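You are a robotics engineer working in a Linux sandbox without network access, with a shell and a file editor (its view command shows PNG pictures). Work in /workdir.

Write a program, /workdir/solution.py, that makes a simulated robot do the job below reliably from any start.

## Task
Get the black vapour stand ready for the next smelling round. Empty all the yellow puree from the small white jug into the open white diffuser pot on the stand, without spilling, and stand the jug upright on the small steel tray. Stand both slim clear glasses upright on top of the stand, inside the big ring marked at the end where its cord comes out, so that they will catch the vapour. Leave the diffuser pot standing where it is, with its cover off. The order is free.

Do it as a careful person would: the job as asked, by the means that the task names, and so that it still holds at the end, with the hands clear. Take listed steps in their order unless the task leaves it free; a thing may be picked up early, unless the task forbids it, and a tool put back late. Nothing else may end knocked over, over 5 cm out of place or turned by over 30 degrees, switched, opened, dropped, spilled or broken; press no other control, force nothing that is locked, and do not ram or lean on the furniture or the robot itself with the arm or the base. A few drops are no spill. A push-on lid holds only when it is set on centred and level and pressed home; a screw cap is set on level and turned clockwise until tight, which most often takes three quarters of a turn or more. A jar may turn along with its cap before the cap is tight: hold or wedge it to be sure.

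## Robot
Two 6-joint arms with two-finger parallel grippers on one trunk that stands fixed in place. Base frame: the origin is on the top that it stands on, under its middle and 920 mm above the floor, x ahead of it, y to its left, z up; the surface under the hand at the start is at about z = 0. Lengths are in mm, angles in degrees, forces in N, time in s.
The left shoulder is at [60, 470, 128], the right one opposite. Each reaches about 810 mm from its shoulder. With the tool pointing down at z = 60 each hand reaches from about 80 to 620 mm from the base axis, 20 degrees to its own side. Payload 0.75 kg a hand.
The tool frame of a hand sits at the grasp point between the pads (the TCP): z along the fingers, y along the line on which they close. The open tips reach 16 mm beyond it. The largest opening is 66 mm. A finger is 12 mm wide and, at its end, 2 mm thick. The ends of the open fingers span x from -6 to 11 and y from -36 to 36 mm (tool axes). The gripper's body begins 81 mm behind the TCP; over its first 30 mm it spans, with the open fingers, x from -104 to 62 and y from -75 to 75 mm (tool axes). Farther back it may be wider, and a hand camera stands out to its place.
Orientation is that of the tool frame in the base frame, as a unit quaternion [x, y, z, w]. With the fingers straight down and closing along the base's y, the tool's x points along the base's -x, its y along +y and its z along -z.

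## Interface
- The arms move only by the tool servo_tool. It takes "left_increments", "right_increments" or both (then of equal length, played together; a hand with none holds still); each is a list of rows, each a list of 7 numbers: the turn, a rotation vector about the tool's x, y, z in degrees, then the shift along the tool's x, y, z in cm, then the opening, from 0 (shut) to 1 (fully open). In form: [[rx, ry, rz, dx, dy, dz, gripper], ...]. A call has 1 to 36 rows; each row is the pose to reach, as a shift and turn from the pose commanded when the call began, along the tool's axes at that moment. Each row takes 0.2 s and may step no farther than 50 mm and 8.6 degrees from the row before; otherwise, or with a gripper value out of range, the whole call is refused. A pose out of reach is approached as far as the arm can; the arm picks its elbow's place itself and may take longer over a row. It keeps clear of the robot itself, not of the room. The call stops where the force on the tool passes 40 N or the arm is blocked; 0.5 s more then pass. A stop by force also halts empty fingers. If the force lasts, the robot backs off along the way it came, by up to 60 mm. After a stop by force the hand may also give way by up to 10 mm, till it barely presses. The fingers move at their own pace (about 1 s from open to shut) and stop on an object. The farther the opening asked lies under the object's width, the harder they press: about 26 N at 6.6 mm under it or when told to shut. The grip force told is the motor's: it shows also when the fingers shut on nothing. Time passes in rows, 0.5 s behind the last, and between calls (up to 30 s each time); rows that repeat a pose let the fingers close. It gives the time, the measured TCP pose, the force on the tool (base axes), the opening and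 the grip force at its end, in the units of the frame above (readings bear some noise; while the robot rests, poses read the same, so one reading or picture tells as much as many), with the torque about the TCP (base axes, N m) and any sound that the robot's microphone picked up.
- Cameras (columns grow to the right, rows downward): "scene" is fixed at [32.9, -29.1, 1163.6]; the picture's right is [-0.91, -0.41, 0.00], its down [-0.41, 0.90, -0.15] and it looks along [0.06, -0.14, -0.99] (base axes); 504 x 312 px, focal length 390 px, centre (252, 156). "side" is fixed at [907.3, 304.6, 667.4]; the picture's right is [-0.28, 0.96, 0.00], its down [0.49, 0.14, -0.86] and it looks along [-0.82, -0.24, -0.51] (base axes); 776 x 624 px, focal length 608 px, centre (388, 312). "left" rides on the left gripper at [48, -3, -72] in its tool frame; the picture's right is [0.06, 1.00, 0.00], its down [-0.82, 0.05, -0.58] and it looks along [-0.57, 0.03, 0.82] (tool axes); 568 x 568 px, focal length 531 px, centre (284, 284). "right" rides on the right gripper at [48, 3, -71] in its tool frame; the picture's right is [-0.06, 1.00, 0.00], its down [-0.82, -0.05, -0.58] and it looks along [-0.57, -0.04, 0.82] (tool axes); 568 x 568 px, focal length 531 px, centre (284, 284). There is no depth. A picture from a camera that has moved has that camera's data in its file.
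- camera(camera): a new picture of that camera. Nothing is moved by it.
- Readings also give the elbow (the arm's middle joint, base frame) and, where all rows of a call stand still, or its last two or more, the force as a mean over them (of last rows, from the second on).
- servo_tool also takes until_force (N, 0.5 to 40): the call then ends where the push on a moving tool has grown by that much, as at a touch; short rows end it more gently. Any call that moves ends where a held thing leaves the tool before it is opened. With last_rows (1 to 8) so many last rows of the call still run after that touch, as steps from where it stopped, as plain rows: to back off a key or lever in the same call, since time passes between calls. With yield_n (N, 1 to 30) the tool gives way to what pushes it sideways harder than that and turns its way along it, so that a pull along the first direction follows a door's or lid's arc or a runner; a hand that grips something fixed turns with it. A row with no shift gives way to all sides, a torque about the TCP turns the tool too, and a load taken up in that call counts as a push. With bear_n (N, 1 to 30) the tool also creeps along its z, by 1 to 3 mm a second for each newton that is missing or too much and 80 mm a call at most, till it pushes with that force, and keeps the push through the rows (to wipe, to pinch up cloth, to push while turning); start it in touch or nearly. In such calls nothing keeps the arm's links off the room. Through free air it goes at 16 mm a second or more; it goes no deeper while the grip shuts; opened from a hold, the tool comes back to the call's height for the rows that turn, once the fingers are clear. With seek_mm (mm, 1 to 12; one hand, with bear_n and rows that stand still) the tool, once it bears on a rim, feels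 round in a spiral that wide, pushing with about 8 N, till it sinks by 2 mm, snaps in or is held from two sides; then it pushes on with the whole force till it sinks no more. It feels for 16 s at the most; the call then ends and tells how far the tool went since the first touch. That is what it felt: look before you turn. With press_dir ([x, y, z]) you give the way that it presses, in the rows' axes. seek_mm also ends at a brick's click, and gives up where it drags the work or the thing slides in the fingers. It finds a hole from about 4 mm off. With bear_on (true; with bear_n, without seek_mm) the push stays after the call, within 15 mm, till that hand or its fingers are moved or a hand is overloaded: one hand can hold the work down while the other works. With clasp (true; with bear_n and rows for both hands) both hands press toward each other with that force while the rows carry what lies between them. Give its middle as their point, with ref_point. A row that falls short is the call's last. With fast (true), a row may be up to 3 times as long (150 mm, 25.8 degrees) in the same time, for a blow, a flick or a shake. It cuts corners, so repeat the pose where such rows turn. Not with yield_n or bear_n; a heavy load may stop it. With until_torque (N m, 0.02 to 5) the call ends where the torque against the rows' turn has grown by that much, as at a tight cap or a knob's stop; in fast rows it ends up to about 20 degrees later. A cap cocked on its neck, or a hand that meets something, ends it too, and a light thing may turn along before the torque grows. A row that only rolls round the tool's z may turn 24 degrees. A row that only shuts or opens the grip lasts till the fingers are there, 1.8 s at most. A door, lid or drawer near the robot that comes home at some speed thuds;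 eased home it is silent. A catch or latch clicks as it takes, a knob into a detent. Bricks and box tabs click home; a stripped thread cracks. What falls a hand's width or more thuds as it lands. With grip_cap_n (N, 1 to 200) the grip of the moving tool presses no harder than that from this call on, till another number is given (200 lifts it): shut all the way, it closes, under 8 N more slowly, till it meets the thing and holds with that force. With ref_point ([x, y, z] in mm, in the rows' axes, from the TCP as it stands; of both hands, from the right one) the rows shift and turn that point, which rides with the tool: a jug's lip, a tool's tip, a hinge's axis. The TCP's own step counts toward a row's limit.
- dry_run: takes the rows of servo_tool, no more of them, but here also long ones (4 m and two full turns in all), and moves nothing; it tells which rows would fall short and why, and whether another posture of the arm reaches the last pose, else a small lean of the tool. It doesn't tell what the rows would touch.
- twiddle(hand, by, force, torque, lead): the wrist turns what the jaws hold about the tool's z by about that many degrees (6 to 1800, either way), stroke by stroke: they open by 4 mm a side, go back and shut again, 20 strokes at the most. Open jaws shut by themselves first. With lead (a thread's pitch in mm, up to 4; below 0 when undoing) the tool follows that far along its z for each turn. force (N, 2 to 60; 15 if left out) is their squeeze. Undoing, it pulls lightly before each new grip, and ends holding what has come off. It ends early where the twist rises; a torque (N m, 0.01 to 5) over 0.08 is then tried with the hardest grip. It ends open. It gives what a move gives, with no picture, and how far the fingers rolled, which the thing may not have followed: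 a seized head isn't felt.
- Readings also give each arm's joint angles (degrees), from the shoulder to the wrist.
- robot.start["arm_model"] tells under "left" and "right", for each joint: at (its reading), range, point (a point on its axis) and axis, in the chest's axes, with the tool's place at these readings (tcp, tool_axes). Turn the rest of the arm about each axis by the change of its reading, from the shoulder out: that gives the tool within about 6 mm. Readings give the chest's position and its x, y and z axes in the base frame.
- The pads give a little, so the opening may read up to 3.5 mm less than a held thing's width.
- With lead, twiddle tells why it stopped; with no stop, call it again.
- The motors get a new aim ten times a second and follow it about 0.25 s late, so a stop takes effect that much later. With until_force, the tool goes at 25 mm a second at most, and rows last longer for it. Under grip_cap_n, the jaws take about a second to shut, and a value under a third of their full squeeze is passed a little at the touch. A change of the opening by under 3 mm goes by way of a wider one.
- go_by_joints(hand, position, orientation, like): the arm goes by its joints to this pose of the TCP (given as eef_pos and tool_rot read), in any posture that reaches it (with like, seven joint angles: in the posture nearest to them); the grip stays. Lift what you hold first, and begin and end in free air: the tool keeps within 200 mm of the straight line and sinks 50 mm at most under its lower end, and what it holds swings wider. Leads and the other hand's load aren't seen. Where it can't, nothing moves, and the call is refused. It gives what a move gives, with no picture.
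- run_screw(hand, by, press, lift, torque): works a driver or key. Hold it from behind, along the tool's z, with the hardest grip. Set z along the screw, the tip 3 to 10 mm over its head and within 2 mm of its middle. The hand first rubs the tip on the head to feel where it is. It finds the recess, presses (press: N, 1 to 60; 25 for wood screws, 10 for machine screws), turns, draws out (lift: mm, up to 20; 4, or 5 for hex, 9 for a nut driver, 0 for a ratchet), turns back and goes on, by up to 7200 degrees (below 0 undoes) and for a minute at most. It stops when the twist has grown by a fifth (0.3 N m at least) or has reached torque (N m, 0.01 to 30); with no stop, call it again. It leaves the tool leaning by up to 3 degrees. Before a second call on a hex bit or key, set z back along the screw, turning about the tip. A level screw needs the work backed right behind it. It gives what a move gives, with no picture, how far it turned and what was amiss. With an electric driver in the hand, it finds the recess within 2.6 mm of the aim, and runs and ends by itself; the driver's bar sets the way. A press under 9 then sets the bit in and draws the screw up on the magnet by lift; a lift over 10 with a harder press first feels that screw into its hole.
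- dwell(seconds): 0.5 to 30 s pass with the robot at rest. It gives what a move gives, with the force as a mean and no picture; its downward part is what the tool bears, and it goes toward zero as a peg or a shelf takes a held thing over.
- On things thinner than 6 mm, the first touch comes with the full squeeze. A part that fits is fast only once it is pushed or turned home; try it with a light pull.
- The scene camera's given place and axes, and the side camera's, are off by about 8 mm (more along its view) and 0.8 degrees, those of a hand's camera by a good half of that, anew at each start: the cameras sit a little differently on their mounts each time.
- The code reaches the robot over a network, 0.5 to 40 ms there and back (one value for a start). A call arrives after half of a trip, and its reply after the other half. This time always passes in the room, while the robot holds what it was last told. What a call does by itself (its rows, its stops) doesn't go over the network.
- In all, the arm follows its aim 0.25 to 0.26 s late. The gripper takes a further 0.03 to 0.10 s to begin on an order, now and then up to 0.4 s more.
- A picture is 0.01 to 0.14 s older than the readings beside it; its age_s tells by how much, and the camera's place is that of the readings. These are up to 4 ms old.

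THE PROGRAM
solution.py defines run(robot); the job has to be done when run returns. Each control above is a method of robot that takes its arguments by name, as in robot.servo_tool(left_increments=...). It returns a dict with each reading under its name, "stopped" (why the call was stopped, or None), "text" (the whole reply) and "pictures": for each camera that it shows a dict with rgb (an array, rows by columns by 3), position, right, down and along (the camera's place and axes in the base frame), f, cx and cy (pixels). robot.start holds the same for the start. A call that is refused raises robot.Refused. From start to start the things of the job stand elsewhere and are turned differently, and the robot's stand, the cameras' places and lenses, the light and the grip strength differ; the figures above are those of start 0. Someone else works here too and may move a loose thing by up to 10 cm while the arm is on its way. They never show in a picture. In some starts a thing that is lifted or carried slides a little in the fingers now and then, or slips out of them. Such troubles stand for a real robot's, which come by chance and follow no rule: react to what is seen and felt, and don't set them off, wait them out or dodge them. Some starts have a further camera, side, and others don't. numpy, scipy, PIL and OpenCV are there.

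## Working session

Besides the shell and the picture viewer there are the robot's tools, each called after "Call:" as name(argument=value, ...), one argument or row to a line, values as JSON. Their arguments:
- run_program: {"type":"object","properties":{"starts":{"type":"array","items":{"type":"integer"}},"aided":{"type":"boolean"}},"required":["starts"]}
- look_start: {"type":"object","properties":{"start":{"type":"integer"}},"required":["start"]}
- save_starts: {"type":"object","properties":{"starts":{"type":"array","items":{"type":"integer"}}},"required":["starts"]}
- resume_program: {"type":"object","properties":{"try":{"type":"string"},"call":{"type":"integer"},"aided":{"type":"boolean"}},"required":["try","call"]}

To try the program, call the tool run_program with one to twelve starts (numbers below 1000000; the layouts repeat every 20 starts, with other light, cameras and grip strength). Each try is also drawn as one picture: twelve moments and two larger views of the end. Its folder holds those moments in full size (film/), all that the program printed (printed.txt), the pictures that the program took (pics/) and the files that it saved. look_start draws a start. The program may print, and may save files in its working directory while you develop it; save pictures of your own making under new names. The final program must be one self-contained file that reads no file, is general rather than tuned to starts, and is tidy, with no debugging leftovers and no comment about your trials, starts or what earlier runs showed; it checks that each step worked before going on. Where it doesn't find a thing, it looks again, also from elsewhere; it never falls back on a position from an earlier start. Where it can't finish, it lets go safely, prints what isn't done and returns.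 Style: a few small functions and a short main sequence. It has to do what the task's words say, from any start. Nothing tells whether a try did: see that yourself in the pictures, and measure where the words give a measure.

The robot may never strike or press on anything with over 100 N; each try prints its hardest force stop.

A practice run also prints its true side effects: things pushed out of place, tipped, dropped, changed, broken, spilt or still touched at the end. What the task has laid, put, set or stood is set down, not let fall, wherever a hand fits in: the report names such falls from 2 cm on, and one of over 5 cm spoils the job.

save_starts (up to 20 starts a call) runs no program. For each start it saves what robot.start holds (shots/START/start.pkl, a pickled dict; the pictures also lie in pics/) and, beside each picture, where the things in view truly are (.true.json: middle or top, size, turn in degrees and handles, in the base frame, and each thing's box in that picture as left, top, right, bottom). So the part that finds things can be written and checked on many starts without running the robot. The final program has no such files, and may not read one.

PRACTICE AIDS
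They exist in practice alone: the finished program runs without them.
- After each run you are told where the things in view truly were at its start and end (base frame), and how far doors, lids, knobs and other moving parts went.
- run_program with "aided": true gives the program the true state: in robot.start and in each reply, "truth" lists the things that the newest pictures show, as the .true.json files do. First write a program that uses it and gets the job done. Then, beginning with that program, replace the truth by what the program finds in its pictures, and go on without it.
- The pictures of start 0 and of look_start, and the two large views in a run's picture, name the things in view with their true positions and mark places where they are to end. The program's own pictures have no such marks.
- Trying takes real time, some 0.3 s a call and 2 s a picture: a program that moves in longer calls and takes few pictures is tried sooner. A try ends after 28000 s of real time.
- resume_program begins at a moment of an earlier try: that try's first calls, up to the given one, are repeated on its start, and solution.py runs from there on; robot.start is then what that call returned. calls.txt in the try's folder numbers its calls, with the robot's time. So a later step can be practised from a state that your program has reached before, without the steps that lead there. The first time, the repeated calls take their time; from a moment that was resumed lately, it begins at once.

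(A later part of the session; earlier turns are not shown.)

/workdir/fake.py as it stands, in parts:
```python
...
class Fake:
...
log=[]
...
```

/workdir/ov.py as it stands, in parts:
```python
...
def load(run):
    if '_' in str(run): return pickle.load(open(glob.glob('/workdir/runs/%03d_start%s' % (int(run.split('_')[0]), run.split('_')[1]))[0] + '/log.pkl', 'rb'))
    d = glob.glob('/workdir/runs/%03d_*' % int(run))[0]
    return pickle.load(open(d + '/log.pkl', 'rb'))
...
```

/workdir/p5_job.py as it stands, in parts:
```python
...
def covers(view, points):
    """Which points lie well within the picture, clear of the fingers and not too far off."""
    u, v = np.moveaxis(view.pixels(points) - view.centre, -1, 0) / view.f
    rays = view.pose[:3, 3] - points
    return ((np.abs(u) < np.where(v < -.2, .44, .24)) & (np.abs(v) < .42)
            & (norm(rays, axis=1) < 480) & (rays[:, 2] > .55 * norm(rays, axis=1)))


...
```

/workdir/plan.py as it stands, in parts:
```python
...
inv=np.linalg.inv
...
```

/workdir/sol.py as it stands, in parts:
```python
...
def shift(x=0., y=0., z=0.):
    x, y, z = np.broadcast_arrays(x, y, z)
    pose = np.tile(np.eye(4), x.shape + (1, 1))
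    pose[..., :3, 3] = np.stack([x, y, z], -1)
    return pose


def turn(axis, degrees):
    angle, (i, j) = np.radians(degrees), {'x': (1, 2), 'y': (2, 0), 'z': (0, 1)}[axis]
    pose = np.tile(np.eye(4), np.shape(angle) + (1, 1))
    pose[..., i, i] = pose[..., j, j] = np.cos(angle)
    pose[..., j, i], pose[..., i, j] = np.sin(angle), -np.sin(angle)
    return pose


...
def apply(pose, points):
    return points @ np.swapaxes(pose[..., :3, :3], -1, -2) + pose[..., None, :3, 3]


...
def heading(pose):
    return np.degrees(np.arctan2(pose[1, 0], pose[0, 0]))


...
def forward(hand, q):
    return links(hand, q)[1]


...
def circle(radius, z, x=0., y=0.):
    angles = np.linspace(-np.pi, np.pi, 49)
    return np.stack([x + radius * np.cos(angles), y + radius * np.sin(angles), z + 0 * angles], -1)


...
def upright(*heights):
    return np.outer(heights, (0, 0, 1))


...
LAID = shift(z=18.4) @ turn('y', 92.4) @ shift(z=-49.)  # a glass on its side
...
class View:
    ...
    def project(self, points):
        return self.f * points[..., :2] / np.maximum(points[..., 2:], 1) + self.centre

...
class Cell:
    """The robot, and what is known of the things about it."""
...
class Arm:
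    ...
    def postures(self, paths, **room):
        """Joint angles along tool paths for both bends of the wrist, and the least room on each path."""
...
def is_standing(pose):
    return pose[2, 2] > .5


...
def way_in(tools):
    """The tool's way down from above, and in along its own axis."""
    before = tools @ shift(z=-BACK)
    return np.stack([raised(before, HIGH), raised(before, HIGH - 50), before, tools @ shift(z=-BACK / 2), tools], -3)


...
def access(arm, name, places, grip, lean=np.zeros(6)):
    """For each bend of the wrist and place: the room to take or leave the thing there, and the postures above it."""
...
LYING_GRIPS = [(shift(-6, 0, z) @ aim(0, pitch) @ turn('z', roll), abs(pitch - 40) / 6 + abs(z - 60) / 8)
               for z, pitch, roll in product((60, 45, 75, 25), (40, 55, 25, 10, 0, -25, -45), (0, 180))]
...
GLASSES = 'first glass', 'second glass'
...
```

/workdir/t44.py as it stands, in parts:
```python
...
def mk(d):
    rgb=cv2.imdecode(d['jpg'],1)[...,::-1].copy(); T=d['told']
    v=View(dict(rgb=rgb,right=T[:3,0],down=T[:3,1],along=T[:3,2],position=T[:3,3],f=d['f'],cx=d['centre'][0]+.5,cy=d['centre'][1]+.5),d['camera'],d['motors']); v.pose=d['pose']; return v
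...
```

```bash
cd /workdir && cat fake.py | head -80; cat t44.py | head -30; cat ov.py; cat endv.py; ls runs/053_start404 runs/053_start404/film
```

```text
"""Kinematic stand-in for planning tests."""
import sys,time,sol
from sol import *
from dev import start
from lay import layout
np.set_printoptions(precision=0,suppress=True,linewidth=200)
class Fake:
    class Refused(Exception): pass
    def __init__(s,n):
        s.start=dict(start(n)); s.r=dict(s.start); s.calls=0; s.q={h:np.delete(s.r[h+'_joint angles'],2) for h in SHOULDER}; s.path=0
    def put(s,h,q):
        s.path+=np.abs(q-s.q[h]).max(); s.q[h]=q; T=forward(h,q); s.r=dict(s.r); s.calls+=1
        s.r.update({h+'_joint angles':np.insert(q,2,0),h+'_eef_pos':T[:3,3],h+'_tool_rot':Rotation.from_matrix(T[:3,:3]).as_quat(),'stopped':None}); return s.r
    def go_by_joints(s,hand,position,orientation,like): return s.put(hand,np.delete(like,2))
    def dwell(s,seconds): return s.r
    def servo_tool(s,**k):
        h=[h for h in SHOULDER if h+'_increments' in k][0]; rows=np.array(k[h+'_increments']); T=forward(h,s.q[h])@nudge(np.c_[rows[:,3:6]*10,rows[:,:3]])
        q=inverse(h,T,np.sign(s.q[h][4]))
        if not ((q>LOWEST)&(q<HIGHEST)).all(): print('   LIMIT',q[[0,-1]])
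        return s.put(h,q[-1])
def setup(n,jitter=0):
    r=Fake(n%40); c=Cell(r); o=layout(n%40); c.margin=25; rng=np.random.default_rng(n)
    c.things.update({'stand':o['stand'],'pot':o['pot'],'tray':o['tray'],'jug':o['jug'],'first glass':o['glass1'],'second glass':o['glass2']})
    if jitter:
        name=['jug','first glass','second glass','tray','jug'][(n//20)%5]
        for _ in range(100):
            a=rng.uniform(0,7); P=shift(np.cos(a)*jitter,np.sin(a)*jitter)@c.things[name]
            pts=apply(P,np.array({'jug':[(0,0,5),(-40,0,50)],'tray':[(0,0,5)],'glass':[(0,0,5)]}[kind_of(name)],float))
            if to_things(pts,c.without(name)).min()>{'jug':50,'tray':95,'glass':35}[kind_of(name)] and apply(inv(o['stand']),pts)[0,1]>-330: c.things[name]=P; break
    return r,c
log=[]
sol.check_hold=lambda a:None; sol.feel=lambda a:None; sol.sight=lambda a,n,p,g:p; sol.is_full=lambda *a:True; sol.holds=lambda a:True; sol.glance=lambda *a:False; sol.find=lambda *a:None; sol.refine=lambda v,k,p,*a:(1,p); Arm.view=lambda s:None
def _down(arm,place,*a): arm.errand=arm.held,place@arm.grip; arm.slide(place@arm.grip); log.append('put r%.0f t%.0f'%(apart(place,arm.cell.things['stand']@RING),np.degrees(np.arccos(place[2,2].clip(-1,1)))))
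sol.set_down=_down
_g=sol.grasp
def _grasp(arm,name,place,grip,above): _g(arm,name,place,grip,above); log.append('| %s %s p%.0f c%.0f'%(arm.hand[0],name[:3],np.degrees(np.arcsin(-grip[2,2])),arm.room(arm.joints()[None],66*OPENING[kind_of(name)],without=[name])[0]))
sol.grasp=_grasp
def lay_down(c,n):
    rng=np.random.default_rng(n); name=GLASSES[n%2]
    for _ in range(200):
        P=shift(*rng.normal(0,50,2))@c.things[name]@turn('z',rng.uniform(0,360))
        if to_things(apply(P,np.array([(-40,0,18),(0,0,18),(40,0,18.)])),c.without(name)).min()>19: c.things[name]=P@LAID; return name
if __name__=='__main__' and sys.argv[-1]=='lying':
  for n in eval(sys.argv[1]):
    r,c=setup(n%40,0); log.clear(); t0=time.time(); c.things['jug']=shift(*c.things['tray'][:2,3],4); name=lay_down(c,n)
    log.append('%s y%.0f '%((c.things[name]@inv(LAID))[:2,3],heading(c.things[name]@inv(LAID)))+'gap %.0f'%(to_things(apply(c.things[name],upright(10,49,90.)),c.without(name)).min()-19))
    try:
        for k in range(5):
            if serve_glass(c,name): break
        else: log.append('NOT DONE')
    except Trouble as e: log.append('TROUBLE %s'%e)
    print(n,*log,'%.0fs'%(time.time()-t0))
elif __name__=='__main__':
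  for n in eval(sys.argv[1]):
    r,c=setup(n%40,0) if len(sys.argv)<3 else setup(n,float(sys.argv[2])); log.clear(); t0=time.time()
    try:
        serve_jug(c)
        for g in('first glass','second glass'): serve_glass(c,g)
        for a in c.arms: a.travel(PARKED)
    except Trouble as e: log.append('TROUBLE %s'%e)
    print(n,*log,'calls',r.calls,'%.0fs'%(time.time()-t0))
import pickle,cv2,numpy as np
from sol import *
np.set_printoptions(precision=2,suppress=True,linewidth=200)
def mk(d):
    rgb=cv2.imdecode(d['jpg'],1)[...,::-1].copy(); T=d['told']
    v=View(dict(rgb=rgb,right=T[:3,0],down=T[:3,1],along=T[:3,2],position=T[:3,3],f=d['f'],cx=d['centre'][0]+.5,cy=d['centre'][1]+.5),d['camera'],d['motors']); v.pose=d['pose']; return v
def share(view,jug,k):
    rim, mouth = (cv2.remap(view.rgb, np.float32(view.pixels(apply(jug, points)))[None], None, cv2.INTER_LINEAR)[0] + 10.
                  for points in (circle(JUG_RIM, 100), around(shift(z=100.), 25, 1)))
    red, green, blue = (mouth / np.median(rim, 0)).T
    return (blue < k * np.minimum(red, green)).mean()
if __name__=='__main__':
  F=pickle.load(open('full.pkl','rb'))
  for k in (.7,.75,.8,.85):
    r=[(share(mk(f['d']),f['jug'],k),f['said'] and not (f['run'].endswith('301') and f['poured']),f['run']) for f in F]
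    print(k,'empty',np.sort([a for a,b,_ in r if not b])[-8:],'full',np.sort([a for a,b,_ in r if b])[:8], [n for a,b,n in sorted(r) if b][:3])
"""overlay: python3 ov.py RUN n n n ... -> v/ov.png"""
import sys, pickle, glob, cv2, numpy as np
exec(open('/workdir/sol.py').read())
def load(run):
    if '_' in str(run): return pickle.load(open(glob.glob('/workdir/runs/%03d_start%s' % (int(run.split('_')[0]), run.split('_')[1]))[0] + '/log.pkl', 'rb'))
    d = glob.glob('/workdir/runs/%03d_*' % int(run))[0]
    return pickle.load(open(d + '/log.pkl', 'rb'))
def mkview(r):
    rgb = cv2.imdecode(r['jpg'], 1)[..., ::-1].copy(); T = r['told']
    v = View(dict(rgb=rgb, right=T[:3,0], down=T[:3,1], along=T[:3,2], position=T[:3,3], f=r['f'], cx=r['centre'][0]+.5, cy=r['centre'][1]+.5), r['camera'], r['motors'])
    v.pose = r['pose']; return v
def _ig(view,tool,w):
    finger = np.vstack([(36, 46, -50), *FINGER, (-24.4, 37.4, -65), (0, 90, -65)]) + (0, w / 2 - 33, 0)
    for side in (-1, 1): view.ignore(apply(tool, finger * (1, side, 1)))
View.ignore_fingers=_ig
def draw(im, v, kind, pose, col=(0,0,255), s=1):
    for sort, w, _, pts in LOOKS[kind]:
        rel = inv(v.pose) @ pose
        if (apply(rel, pts[0][:, :3])[:,2] < 20).any(): continue
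        for u in v.trace(rel, pts)[0]:
            if np.abs(u).max() < 5000: cv2.circle(im, (int((u[0]+.5)*s*16), int((u[1]+.5)*s*16)), 20, col, -1, cv2.LINE_AA, 4)
def bright(rgb, g=.65):
    return np.ascontiguousarray((255*(rgb[..., ::-1]/255.)**g).astype(np.uint8))
def sheet(ims, cols=3, size=568):
    ims = [cv2.resize(i, (size, int(i.shape[0]*size/i.shape[1]))) for i in ims]
    ims = [np.pad(i, ((0, size-i.shape[0]), (0,0), (0,0))) for i in ims]
    cols = min(cols, len(ims))
    while len(ims) % cols: ims.append(0*ims[0])
    return np.vstack([np.hstack(ims[k:k+cols]) for k in range(0, len(ims), cols)])
if __name__ == '__main__':
    L = load(sys.argv[1]); ims = []
    for n in map(int, sys.argv[2:]):
        r = L['views'][n]; v = mkview(r); im = bright(v.rgb)
        held = [h[0] for h in r['held']]
        for name, pose in r['things'].items():
            if kind_of(name) in LOOKS and name not in held:
                draw(im, v, kind_of(name) if pose[2,2]>.5 or 'glass' not in name else 'lying glass', pose)
                if name == 'jug': draw(im, v, 'handle', pose, (0,255,0))
        for name, grip, tool in r['held']:
            draw(im, v, kind_of(name), tool @ inv(grip), (255,0,255))
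            if name == 'jug': draw(im, v, 'handle', tool @ inv(grip), (0,255,0))
        cv2.putText(im, '%s %d' % (r['camera'], n), (5, 20), 0, .7, (0,255,255), 2); ims.append(im)
    cv2.imwrite('/workdir/v/ov.png', sheet(ims, 3 if len(ims) != 4 else 2, 568 if len(ims) <= 6 else 420))
import sys,glob,cv2,numpy as np,os
rows=[]
for d in sorted(glob.glob('/workdir/runs/%03d_*'%int(sys.argv[1]))):
    fs=sorted([f for f in glob.glob(d+'/pics/*.png') if 'left' in f or 'right' in f],key=lambda f:int(os.path.basename(f).split('_')[0]))[-3:]
    ims=[cv2.resize((255*(cv2.imread(f)/255.)**.7).astype(np.uint8),(330,330),interpolation=cv2.INTER_AREA) for f in fs]
    cv2.putText(ims[0],d.split('_')[-1],(4,18),0,.6,(0,255,255),2); rows.append(np.vstack(ims))
cv2.imwrite('/workdir/v/end.png',np.hstack(rows))
runs/053_start404:
calls.txt
film
film.png
log.pkl
pics
printed.txt
solution.py

runs/053_start404/film:
00_0s.png
01_40s.png
02_93s.png
03_149s.png
04_207s.png
05_282s.png
06_390s.png
07_568s.png
08_666s.png
09_799s.png
10_865s.png
11_955s.png
```

```bash
cd /workdir && python3 endv.py 53 2>&1 | tail -3
```

```text
(no output)
```

View /workdir/runs/053_start404/film.png

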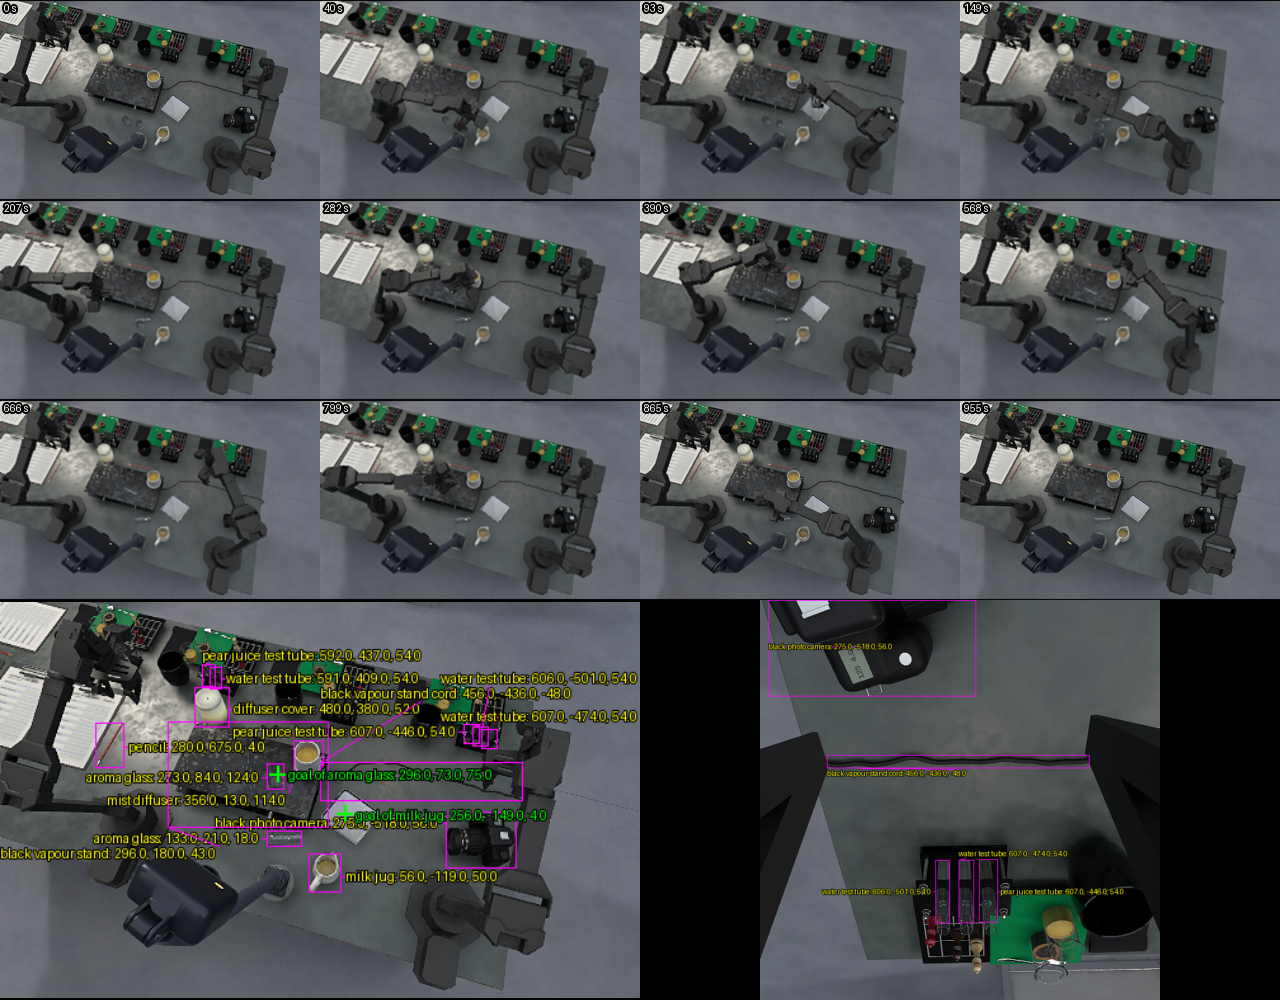

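View /workdir/v/end.png

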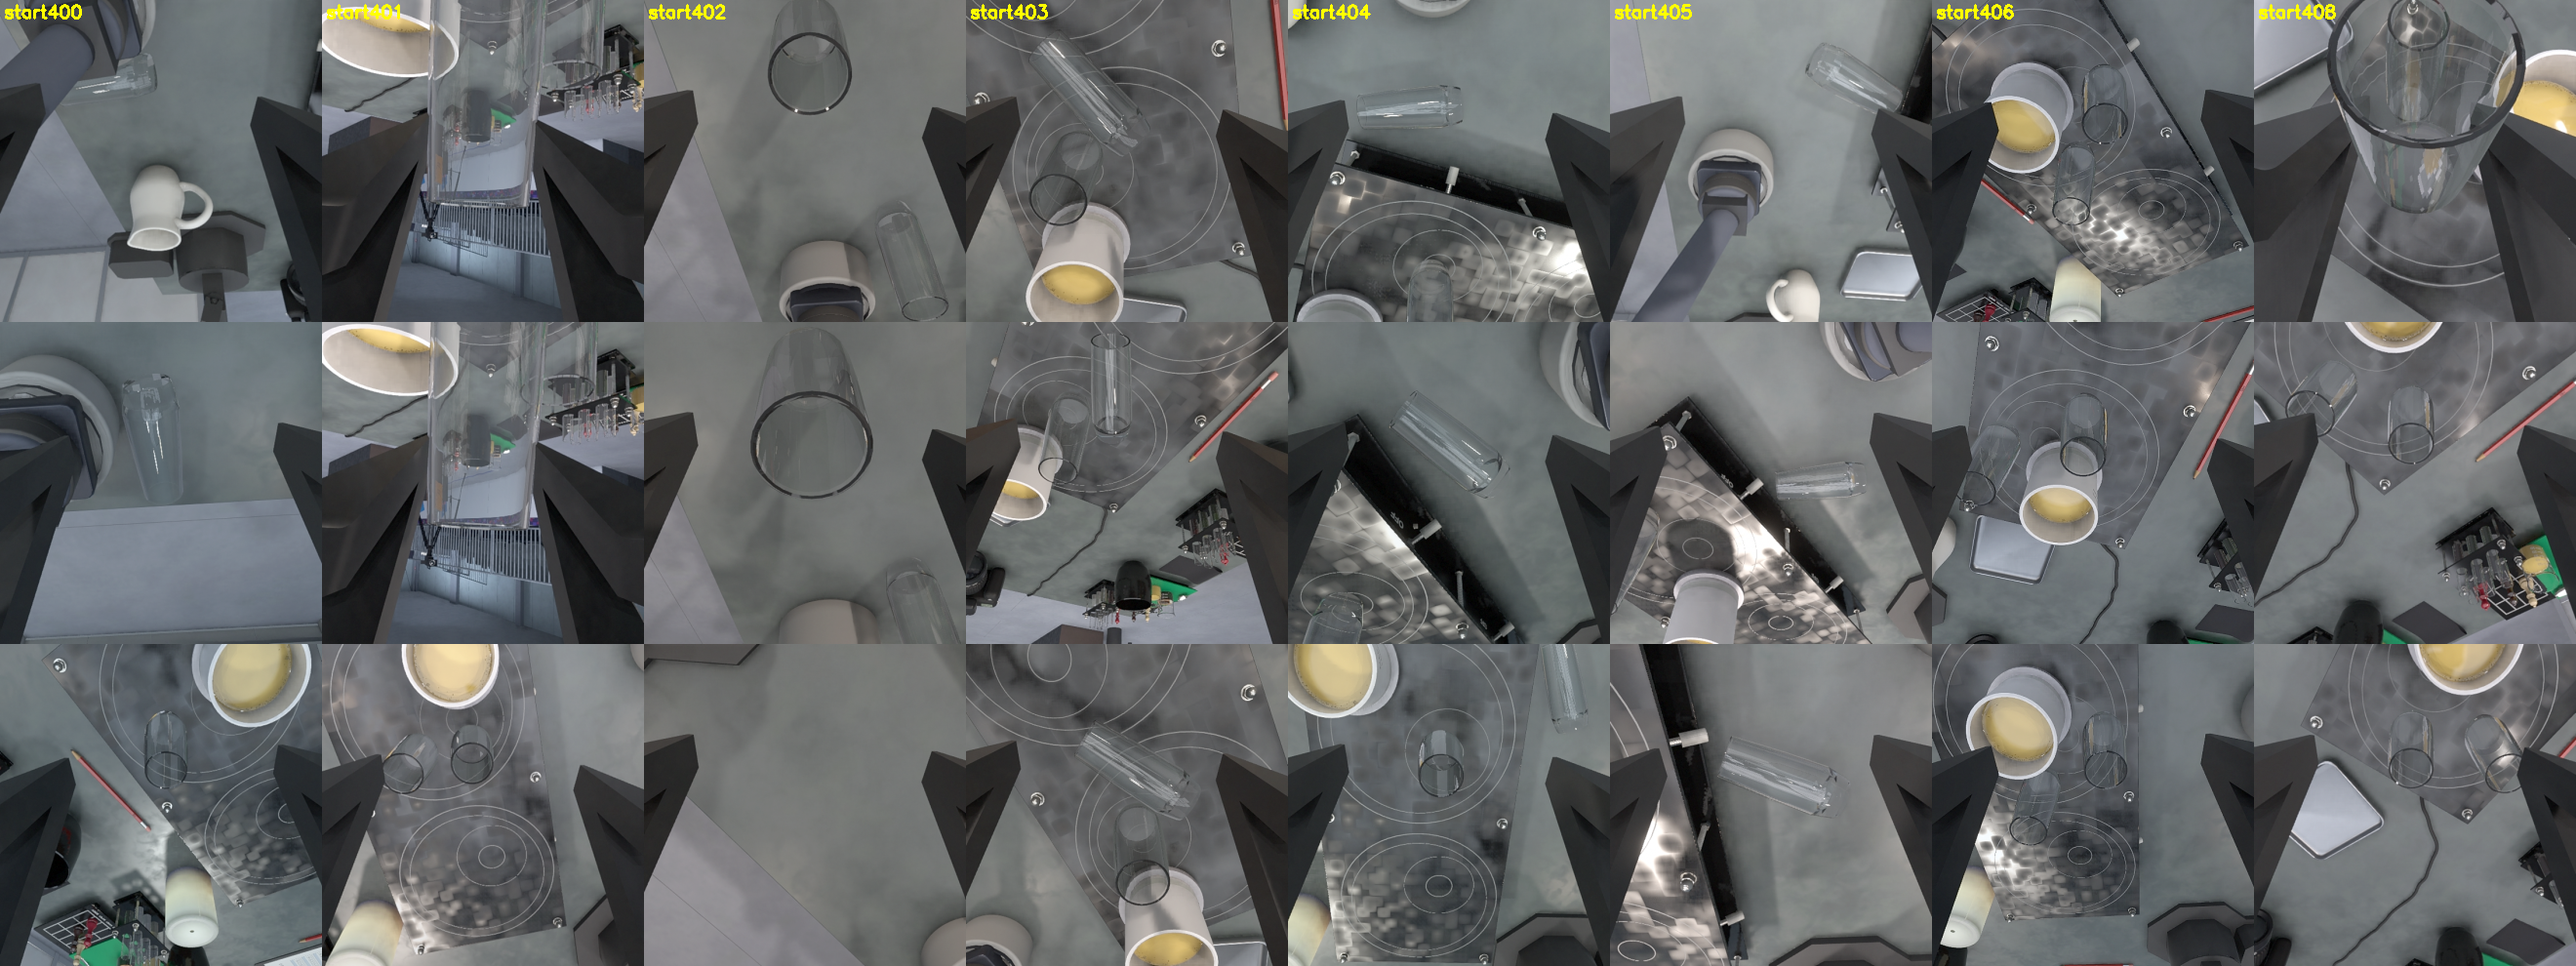

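```bash
cd /workdir && cat lay.py | head -40; cat > t51.py <<'EOF'
import pickle,sys,sol
from sol import *
from fake import Fake
np.set_printoptions(precision=0,suppress=True,linewidth=200)
for s in (400,403,404,405):
    L=pickle.load(open('runs/053_start%d/log.pkl'%s,'rb')); r=Fake(s%20); c=Cell(r); c.margin=25; c.things=dict(L['things'])
    for name in GLASSES:
        g=c.things.get(name)
        if g is None or is_standing(g): continue
        print(s,name,(g@inv(LAID))[:3,3],heading(g@inv(LAID)))
        for arm in c.arms:
            for k,(grip,_) in enumerate(LYING_GRIPS):
                room=access(arm,name,g[None],grip)[0].max()
                e=arm.postures(way_in(g[None]@grip),gap=66,without=[name])[1].max()
                e2=arm.postures(way_in(g[None]@grip),gap=48,without=[name])[1].max()
                if e2>0: print('   ',arm.hand,'z',grip[2,3],'pitch %.0f'%np.degrees(np.arcsin(-grip[2,2])),'roll',k%2,'room %.1f empty %.1f narrow %.1f'%(room,e,e2))
EOF
python3 t51.py
```

```text
from plan import *
from dev import truth
def layout(s):
    t=truth(s); o={}
    g=lambda n:t[n][0]
    j=g('milk jug'); o['jug']=shift(*j['centre'][:2])@turn('z',j['yaw']+180.)@shift(20.)
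    o['pot']=shift(*g('mist diffuser')['centre'][:2],75); r=g('second vapour ring')
    o['stand']=shift(*r['top'][:2])@turn('z',r['yaw'])@shift(-107.)
    o['tray']=shift(*g('catch tray')['top'][:2])@turn('z',g('catch tray')['yaw'])
    for i,x in enumerate(t['aroma glass']): o['glass%d'%(i+1)]=shift(*x['centre'][:2])
    return o
if __name__=='__main__':
  import time
  for s in range(20):
    o=layout(s); hand='left' if s==7 else 'right'; rest={k:v for k,v in o.items() if k!='jug'}; out=[]; t0=time.time()
    for side in(1,-1):
      for p in(20,30,40):
        G=side_grip(side,p); T=o['jug']@G
        path=np.array([T@shift(z=-60.),T@shift(z=-30.),T]+[shift(z=float(z))@T for z in(30,60,90)])
        q,c=best(hand,path,rest,gap=30); pick=c.max()
        az=np.arange(0,360,10); q,c=best(hand,pour_poses(o['pot'],az,np.arange(30,136,15))@G,{k:v for k,v in rest.items() if k!='pot'},gap=10,load=held(G,JUG_BALLS))
        c=np.where(np.abs(q[...,4]).min(-1)>15,c,-999); n=(c.max(0)>10).sum()
        T=o['tray']@turn('z',az*1.)@shift(z=4.)@G
        path=np.stack([shift(z=float(z))@T for z in(90,60,30,0)]+[T@shift(z=-30.),T@shift(z=-60.)],1)
        q,c=best(hand,path,rest,gap=30); out.append('%4.0f/%2d/%2d'%(max(pick,-99),n,(c.max(0)>15).sum()))
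    print('%2d'%s,' '.join(out),'%.1f'%(time.time()-t0))
400 first glass [-18. -80.   0.] -175.39801974628438
    right z 60.0 pitch 40 roll 1 room -6.2 empty -6.2 narrow 1.1
    right z 60.0 pitch 55 roll 1 room -7.4 empty -7.4 narrow 0.2
    right z 75.0 pitch 40 roll 0 room 0.7 empty 0.7 narrow 7.4
    right z 75.0 pitch 40 roll 1 room 3.9 empty 3.9 narrow 6.6
    right z 75.0 pitch 55 roll 1 room 2.3 empty 2.3 narrow 7.9
    right z 75.0 pitch 25 roll 0 room -8.7 empty 1.7 narrow 7.8
    right z 75.0 pitch 25 roll 1 room -8.7 empty 3.7 narrow 5.9
403 second glass [286. 170.  75.] 121.65747527369099
    left z 60.0 pitch 25 roll 0 room 1.2 empty 7.2 narrow 7.2
    left z 60.0 pitch 25 roll 1 room 1.2 empty 6.6 narrow 6.6
    left z 60.0 pitch 10 roll 1 room 1.2 empty 6.5 narrow 6.5
    left z 60.0 pitch -0 roll 1 room 1.2 empty 2.9 narrow 2.5
    left z 45.0 pitch 25 roll 0 room 1.2 empty 1.5 narrow 4.2
    left z 45.0 pitch 25 roll 1 room 1.2 empty 6.8 narrow 7.2
    left z 75.0 pitch 25 roll 0 room 1.2 empty 8.7 narrow 8.7
    left z 75.0 pitch 25 roll 1 room 1.2 empty 5.9 narrow 5.9
    left z 75.0 pitch 10 roll 1 room 1.2 empty 5.9 narrow 5.9
    left z 75.0 pitch -0 roll 1 room 1.2 empty 6.2 narrow 6.2
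404 first glass [139.   2.   0.] -68.23190202965348
    right z 25.0 pitch -0 roll 0 room -3.8 empty -3.8 narrow 3.5
    right z 25.0 pitch -0 roll 1 room -3.8 empty -3.8 narrow 3.5
    left z 60.0 pitch -25 roll 0 room -6.3 empty -6.3 narrow 0.4
    left z 60.0 pitch -25 roll 1 room -6.3 empty -6.3 narrow 0.4
    left z 45.0 pitch -25 roll 0 room -1.6 empty -1.6 narrow 5.8
    left z 45.0 pitch -25 roll 1 room -1.6 empty -1.6 narrow 5.8
    left z 25.0 pitch -0 roll 0 room -3.8 empty -3.8 narrow 3.5
    left z 25.0 pitch -0 roll 1 room -3.8 empty -3.8 narrow 3.5
    left z 25.0 pitch -25 roll 0 room 2.0 empty 2.0 narrow 7.9
    left z 25.0 pitch -25 roll 1 room 2.0 empty 2.0 narrow 9.1
405 second glass [138. 120.   0.] -24.489442273823936
    left z 60.0 pitch -25 roll 0 room -7.3 empty 2.2 narrow 5.9
    left z 60.0 pitch -25 roll 1 room -7.3 empty -2.3 narrow 1.4
    left z 60.0 pitch -45 roll 0 room -7.3 empty -0.2 narrow 3.6
    left z 45.0 pitch -0 roll 0 room -7.3 empty 2.5 narrow 5.3
    left z 45.0 pitch -0 roll 1 room -7.3 empty 2.5 narrow 5.3
    left z 45.0 pitch -25 roll 0 room -7.3 empty 7.1 narrow 7.1
    left z 45.0 pitch -25 roll 1 room -7.3 empty 9.4 narrow 9.4
    left z 45.0 pitch -45 roll 0 room -7.3 empty 7.9 narrow 7.9
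    left z 45.0 pitch -45 roll 1 room -7.3 empty 9.4 narrow 12.0
    left z 25.0 pitch 10 roll 0 room -7.3 empty 5.7 narrow 5.7
    left z 25.0 pitch 10 roll 1 room -7.3 empty 4.8 narrow 4.8
    left z 25.0 pitch -0 roll 0 room -7.3 empty 8.5 narrow 8.5
    left z 25.0 pitch -0 roll 1 room -7.3 empty 8.3 narrow 8.3
    left z 25.0 pitch -25 roll 0 room -7.3 empty 7.9 narrow 7.9
    left z 25.0 pitch -25 roll 1 room -7.3 empty 10.2 narrow 10.2
    left z 25.0 pitch -45 roll 0 room -7.3 empty 8.7 narrow 8.7
    left z 25.0 pitch -45 roll 1 room -7.3 empty 12.8 narrow 12.8
```

```bash
cd /workdir && cat > t52.py <<'EOF'
"""dataset of views with lying glasses (truth)"""
import pickle,glob,sys
from t44 import *
out=[]
for d in sorted(glob.glob('runs/053_*')):
    L=pickle.load(open(d+'/log.pkl','rb')); n=0; seen={}
    for i,r in enumerate(L['views']):
        if r['motors'] is None or not r['truth'] or r['held']: continue
        if np.allclose(r['pose'],r['told']): continue
        ly=[t for t in r['truth'] if t['name']=='aroma glass' and t['tilt']>45 and t['centre'][2]>0]
        for t in ly: seen[(tuple(t['centre']),t['yaw'])]=seen.get((tuple(t['centre']),t['yaw']),0)+1
        if ly and not n: print(ly[0]); n=1
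    print(d,len(L['views']),seen)
EOF
python3 t52.py; cat t49.py; cat t50.py | head -30
```

```text
{'name': 'aroma glass', 'centre': [-17.0, -78.0, 18.0], 'size': [39.0, 39.0, 98.0], 'yaw': -79.0, 'tilt': 92, 'foot_top_z': [-9.0, 45.0]}
runs/053_start400 181 {((-17.0, -78.0, 18.0), -79.0): 136, ((61.0, 100.0, 18.0), 44.0): 9}
{'name': 'aroma glass', 'centre': [83.0, 307.0, 18.0], 'size': [39.0, 39.0, 98.0], 'yaw': 0.0, 'tilt': 92, 'foot_top_z': [-6.0, 43.0]}
runs/053_start401 136 {((83.0, 307.0, 18.0), 0.0): 10, ((9.0, 229.0, 18.0), 51.0): 4, ((-9.0, 84.0, 18.0), 85.0): 74}
runs/053_start402 25 {}
{'name': 'aroma glass', 'centre': [290.0, 154.0, 93.0], 'size': [39.0, 39.0, 98.0], 'yaw': 30.0, 'tilt': 92, 'foot_top_z': [65.0, 122.0]}
runs/053_start403 272 {((290.0, 154.0, 93.0), 30.0): 221}
{'name': 'aroma glass', 'centre': [128.0, 18.0, 18.0], 'size': [39.0, 39.0, 98.0], 'yaw': 26.0, 'tilt': 92, 'foot_top_z': [-10.0, 46.0]}
runs/053_start404 202 {((128.0, 18.0, 18.0), 26.0): 30, ((252.0, 121.0, 93.0), -12.0): 104, ((133.0, 21.0, 18.0), 31.0): 124}
{'name': 'aroma glass', 'centre': [103.0, 70.0, 18.0], 'size': [39.0, 39.0, 98.0], 'yaw': -108.0, 'tilt': 92, 'foot_top_z': [-11.0, 47.0]}
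runs/053_start405 224 {((103.0, 70.0, 18.0), -108.0): 20, ((160.0, -23.0, 18.0), 171.0): 23, ((125.0, 123.0, 18.0), 66.0): 154}
{'name': 'aroma glass', 'centre': [60.0, 199.0, 18.0], 'size': [39.0, 39.0, 98.0], 'yaw': -131.0, 'tilt': 92, 'foot_top_z': [-6.0, 42.0]}
runs/053_start406 63 {((60.0, 199.0, 18.0), -131.0): 17}
{'name': 'aroma glass', 'centre': [36.0, 190.0, 18.0], 'size': [39.0, 39.0, 98.0], 'yaw': -153.0, 'tilt': 92, 'foot_top_z': [-11.0, 47.0]}
runs/053_start408 103 {((36.0, 190.0, 18.0), -153.0): 53, ((6.0, 223.0, 18.0), -137.0): 6}
import pickle,glob,numpy as np,multiprocessing as mp,sys
from t44 import *
cv2.setNumThreads(1)
class C:
    def without(s,*n): return {k:v for k,v in s.things.items() if k not in n}
def one(run):
    L=pickle.load(open(run,'rb')); res=[]
    for k,d in enumerate(L['views']):
        if d['camera'] not in SHOULDER or d['held'] or 'tray' not in d['things'] or 'jug' not in d['things']: continue
        missing=[g for g in GLASSES if g not in d['things']]
        if len(missing)!=1 or k<20: continue
        c=C(); c.things=d['things']; v=mk(d)
        tool=forward(d['camera'],d['motors']+L['errors'][d['camera']][:6])
        finger = np.vstack([(36, 46, -50), *FINGER, (-24.4, 37.4, -65), (0, 90, -65)])
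        for side in (-1,1): v.ignore(apply(tool,finger*(1,side,1)))
        spots=table_spots(c,missing[0]); spots=spots[covers(v,spots+(0,0,98))]
        if len(spots)<10: continue
        _, th = np.unique((spots - spots[0] + .5) // 6, axis=0, return_index=True)
        for s,p in search([v],'lying glass',spots[th])[:3]:
            if s>.3:
                m=(p@inv(LAID))[:3,3]
                res.append((round(float(s),2),run.split('/')[1],k,p,apply(inv(c.things['stand']),m[None])[0].round(),round(float(to_things(m[None]+(0,0,5),{'tray':c.things['tray']},POLE)[0]))))
    return res
if __name__=='__main__':
    runs=[r for r in sorted(glob.glob('runs/*/log.pkl')) if int(r.split('/')[1][:3])>=15]
    with mp.Pool(2) as p: R=sum(p.map(one,runs,1),[])
    pickle.dump(R,open('lying_res.pkl','wb'))
    for r in sorted(R,key=lambda r:-r[0])[:45]: print(r[:3],'in stand',r[4],'to tray',r[5])
    print(len(R))
import pickle,numpy as np,cv2
from t44 import *
R=sorted(pickle.load(open('lying_res.pkl','rb')),key=lambda r:-r[0]); ims=[]; cache={}; seen={}
for r in R:
    key=(r[1],tuple((r[4]//25).astype(int)))
    seen[key]=seen.get(key,0)+1
    if seen[key]>2: continue
    if r[1] not in cache: cache[r[1]]=pickle.load(open('runs/%s/log.pkl'%r[1],'rb'))['views']
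    v=mk(cache[r[1]][r[2]]); m=apply(r[3],np.array([[0,0,49.],[0,0,0],[0,0,98]])); px=v.pixels(m); h=int(max(60,norm(px[1]-px[2])*.8))
    im=(255*(v.rgb[...,::-1]/255.)**.7).astype(np.uint8)
    for p in px[1:]: cv2.circle(im,tuple(map(int,p)),2,(0,0,255),-1)
    im=cv2.resize(cv2.getRectSubPix(im,(2*h,2*h),tuple(map(float,px[0]))),(230,230))
    cv2.putText(im,'%s v%d %.2f'%(r[1][9:],r[2],r[0]),(2,14),0,.5,(0,255,255),1); ims.append(im)
    if len(ims)==32: break
cv2.imwrite('v/ly.png',np.vstack([np.hstack(ims[i:i+8]) for i in range(0,32,8)]))
```

```bash
cd /workdir && cat > t53.py <<'EOF'
"""dataset of views with lying glasses (truth)"""
import pickle,glob,sys
from t44 import *
def truepose(t): return shift(*t['centre'][:2],t['centre'][2]-18)@turn('z',t['yaw']-90.)@LAID
def patch(v,pose,s=2.5):
    z,a=np.meshgrid(np.arange(-20,118,1/s),np.arange(-35,35,1/s)); rel=inv(v.pose)@pose
    at=apply(rel,np.stack([0*z,0*z,z],-1).reshape(-1,3)); aside=np.cross(at,rel[:3,2]); aside/=norm(aside,axis=1,keepdims=True)
    px=v.project(at+aside*a.reshape(-1,1)).reshape(z.shape+(2,))
    return cv2.remap(v.rgb,np.float32(px),None,cv2.INTER_LINEAR)
if __name__=='__main__':
  out=[]
  for d in sorted(glob.glob('runs/053_*')):
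    L=pickle.load(open(d+'/log.pkl','rb'))
    for i,r in enumerate(L['views']):
        if r['motors'] is None or not r['truth'] or r['held']: continue
        if np.allclose(r['pose'],r['told']): continue
        r['tool']=forward(r['camera'],r['motors']+L['errors'][r['camera']][:6])
        r['lying']=[]; v=mk(r)
        for t in r['truth']:
            if t['name']=='aroma glass' and t['tilt']>45 and t['centre'][2]>0:
                P=truepose(t); ends=apply(P,upright(0,49,98.))
                if covers(v,ends).all(): r['lying'].append(P)
        r['run']=d[5:]; r['k']=i
        if i>=20: out.append(r)
  pickle.dump(out,open('lyset.pkl','wb')); print(len(out),sum(len(r['lying']) for r in out))
  groups={}
  for r in out:
    for P in r['lying']: groups.setdefault((r['run'],tuple(P[:2,3].round())),[]).append((r,P))
  rows=[]
  for key,g in groups.items():
    print(key,len(g)); ims=[]
    for j in np.linspace(0,len(g)-1,5).astype(int):
        r,P=g[j]; im=np.ascontiguousarray((255*(patch(mk(r),P)[...,::-1]/255.)**.7).astype(np.uint8))
        for z in (0,98): cv2.circle(im,(int((z+20)*2.5),87),2,(0,0,255),-1)
        cv2.putText(im,'%s v%d'%(r['run'][9:],r['k']),(2,14),0,.5,(0,255,255),1); ims.append(im[10:-10] if 0 else im)
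    rows.append(np.hstack(ims))
  cv2.imwrite('v/ly.png',np.vstack(rows[:7])); cv2.imwrite('v/ly2.png',np.vstack(rows[7:]))
EOF
python3 t53.py
```

```text
896 285
('053_start400', (np.float64(31.0), np.float64(-69.0))) 53
('053_start400', (np.float64(27.0), np.float64(135.0))) 4
('053_start401', (np.float64(83.0), np.float64(356.0))) 4
('053_start401', (np.float64(-29.0), np.float64(260.0))) 1
('053_start401', (np.float64(-58.0), np.float64(88.0))) 21
('053_start403', (np.float64(266.0), np.float64(196.0))) 51
('053_start404', (np.float64(107.0), np.float64(62.0))) 14
('053_start404', (np.float64(108.0), np.float64(63.0))) 30
('053_start404', (np.float64(262.0), np.float64(169.0))) 19
('053_start405', (np.float64(150.0), np.float64(55.0))) 10
('053_start405', (np.float64(80.0), np.float64(143.0))) 39
('053_start405', (np.float64(152.0), np.float64(-71.0))) 5
('053_start406', (np.float64(97.0), np.float64(167.0))) 6
('053_start408', (np.float64(58.0), np.float64(146.0))) 26
('053_start408', (np.float64(39.0), np.float64(187.0))) 2
```

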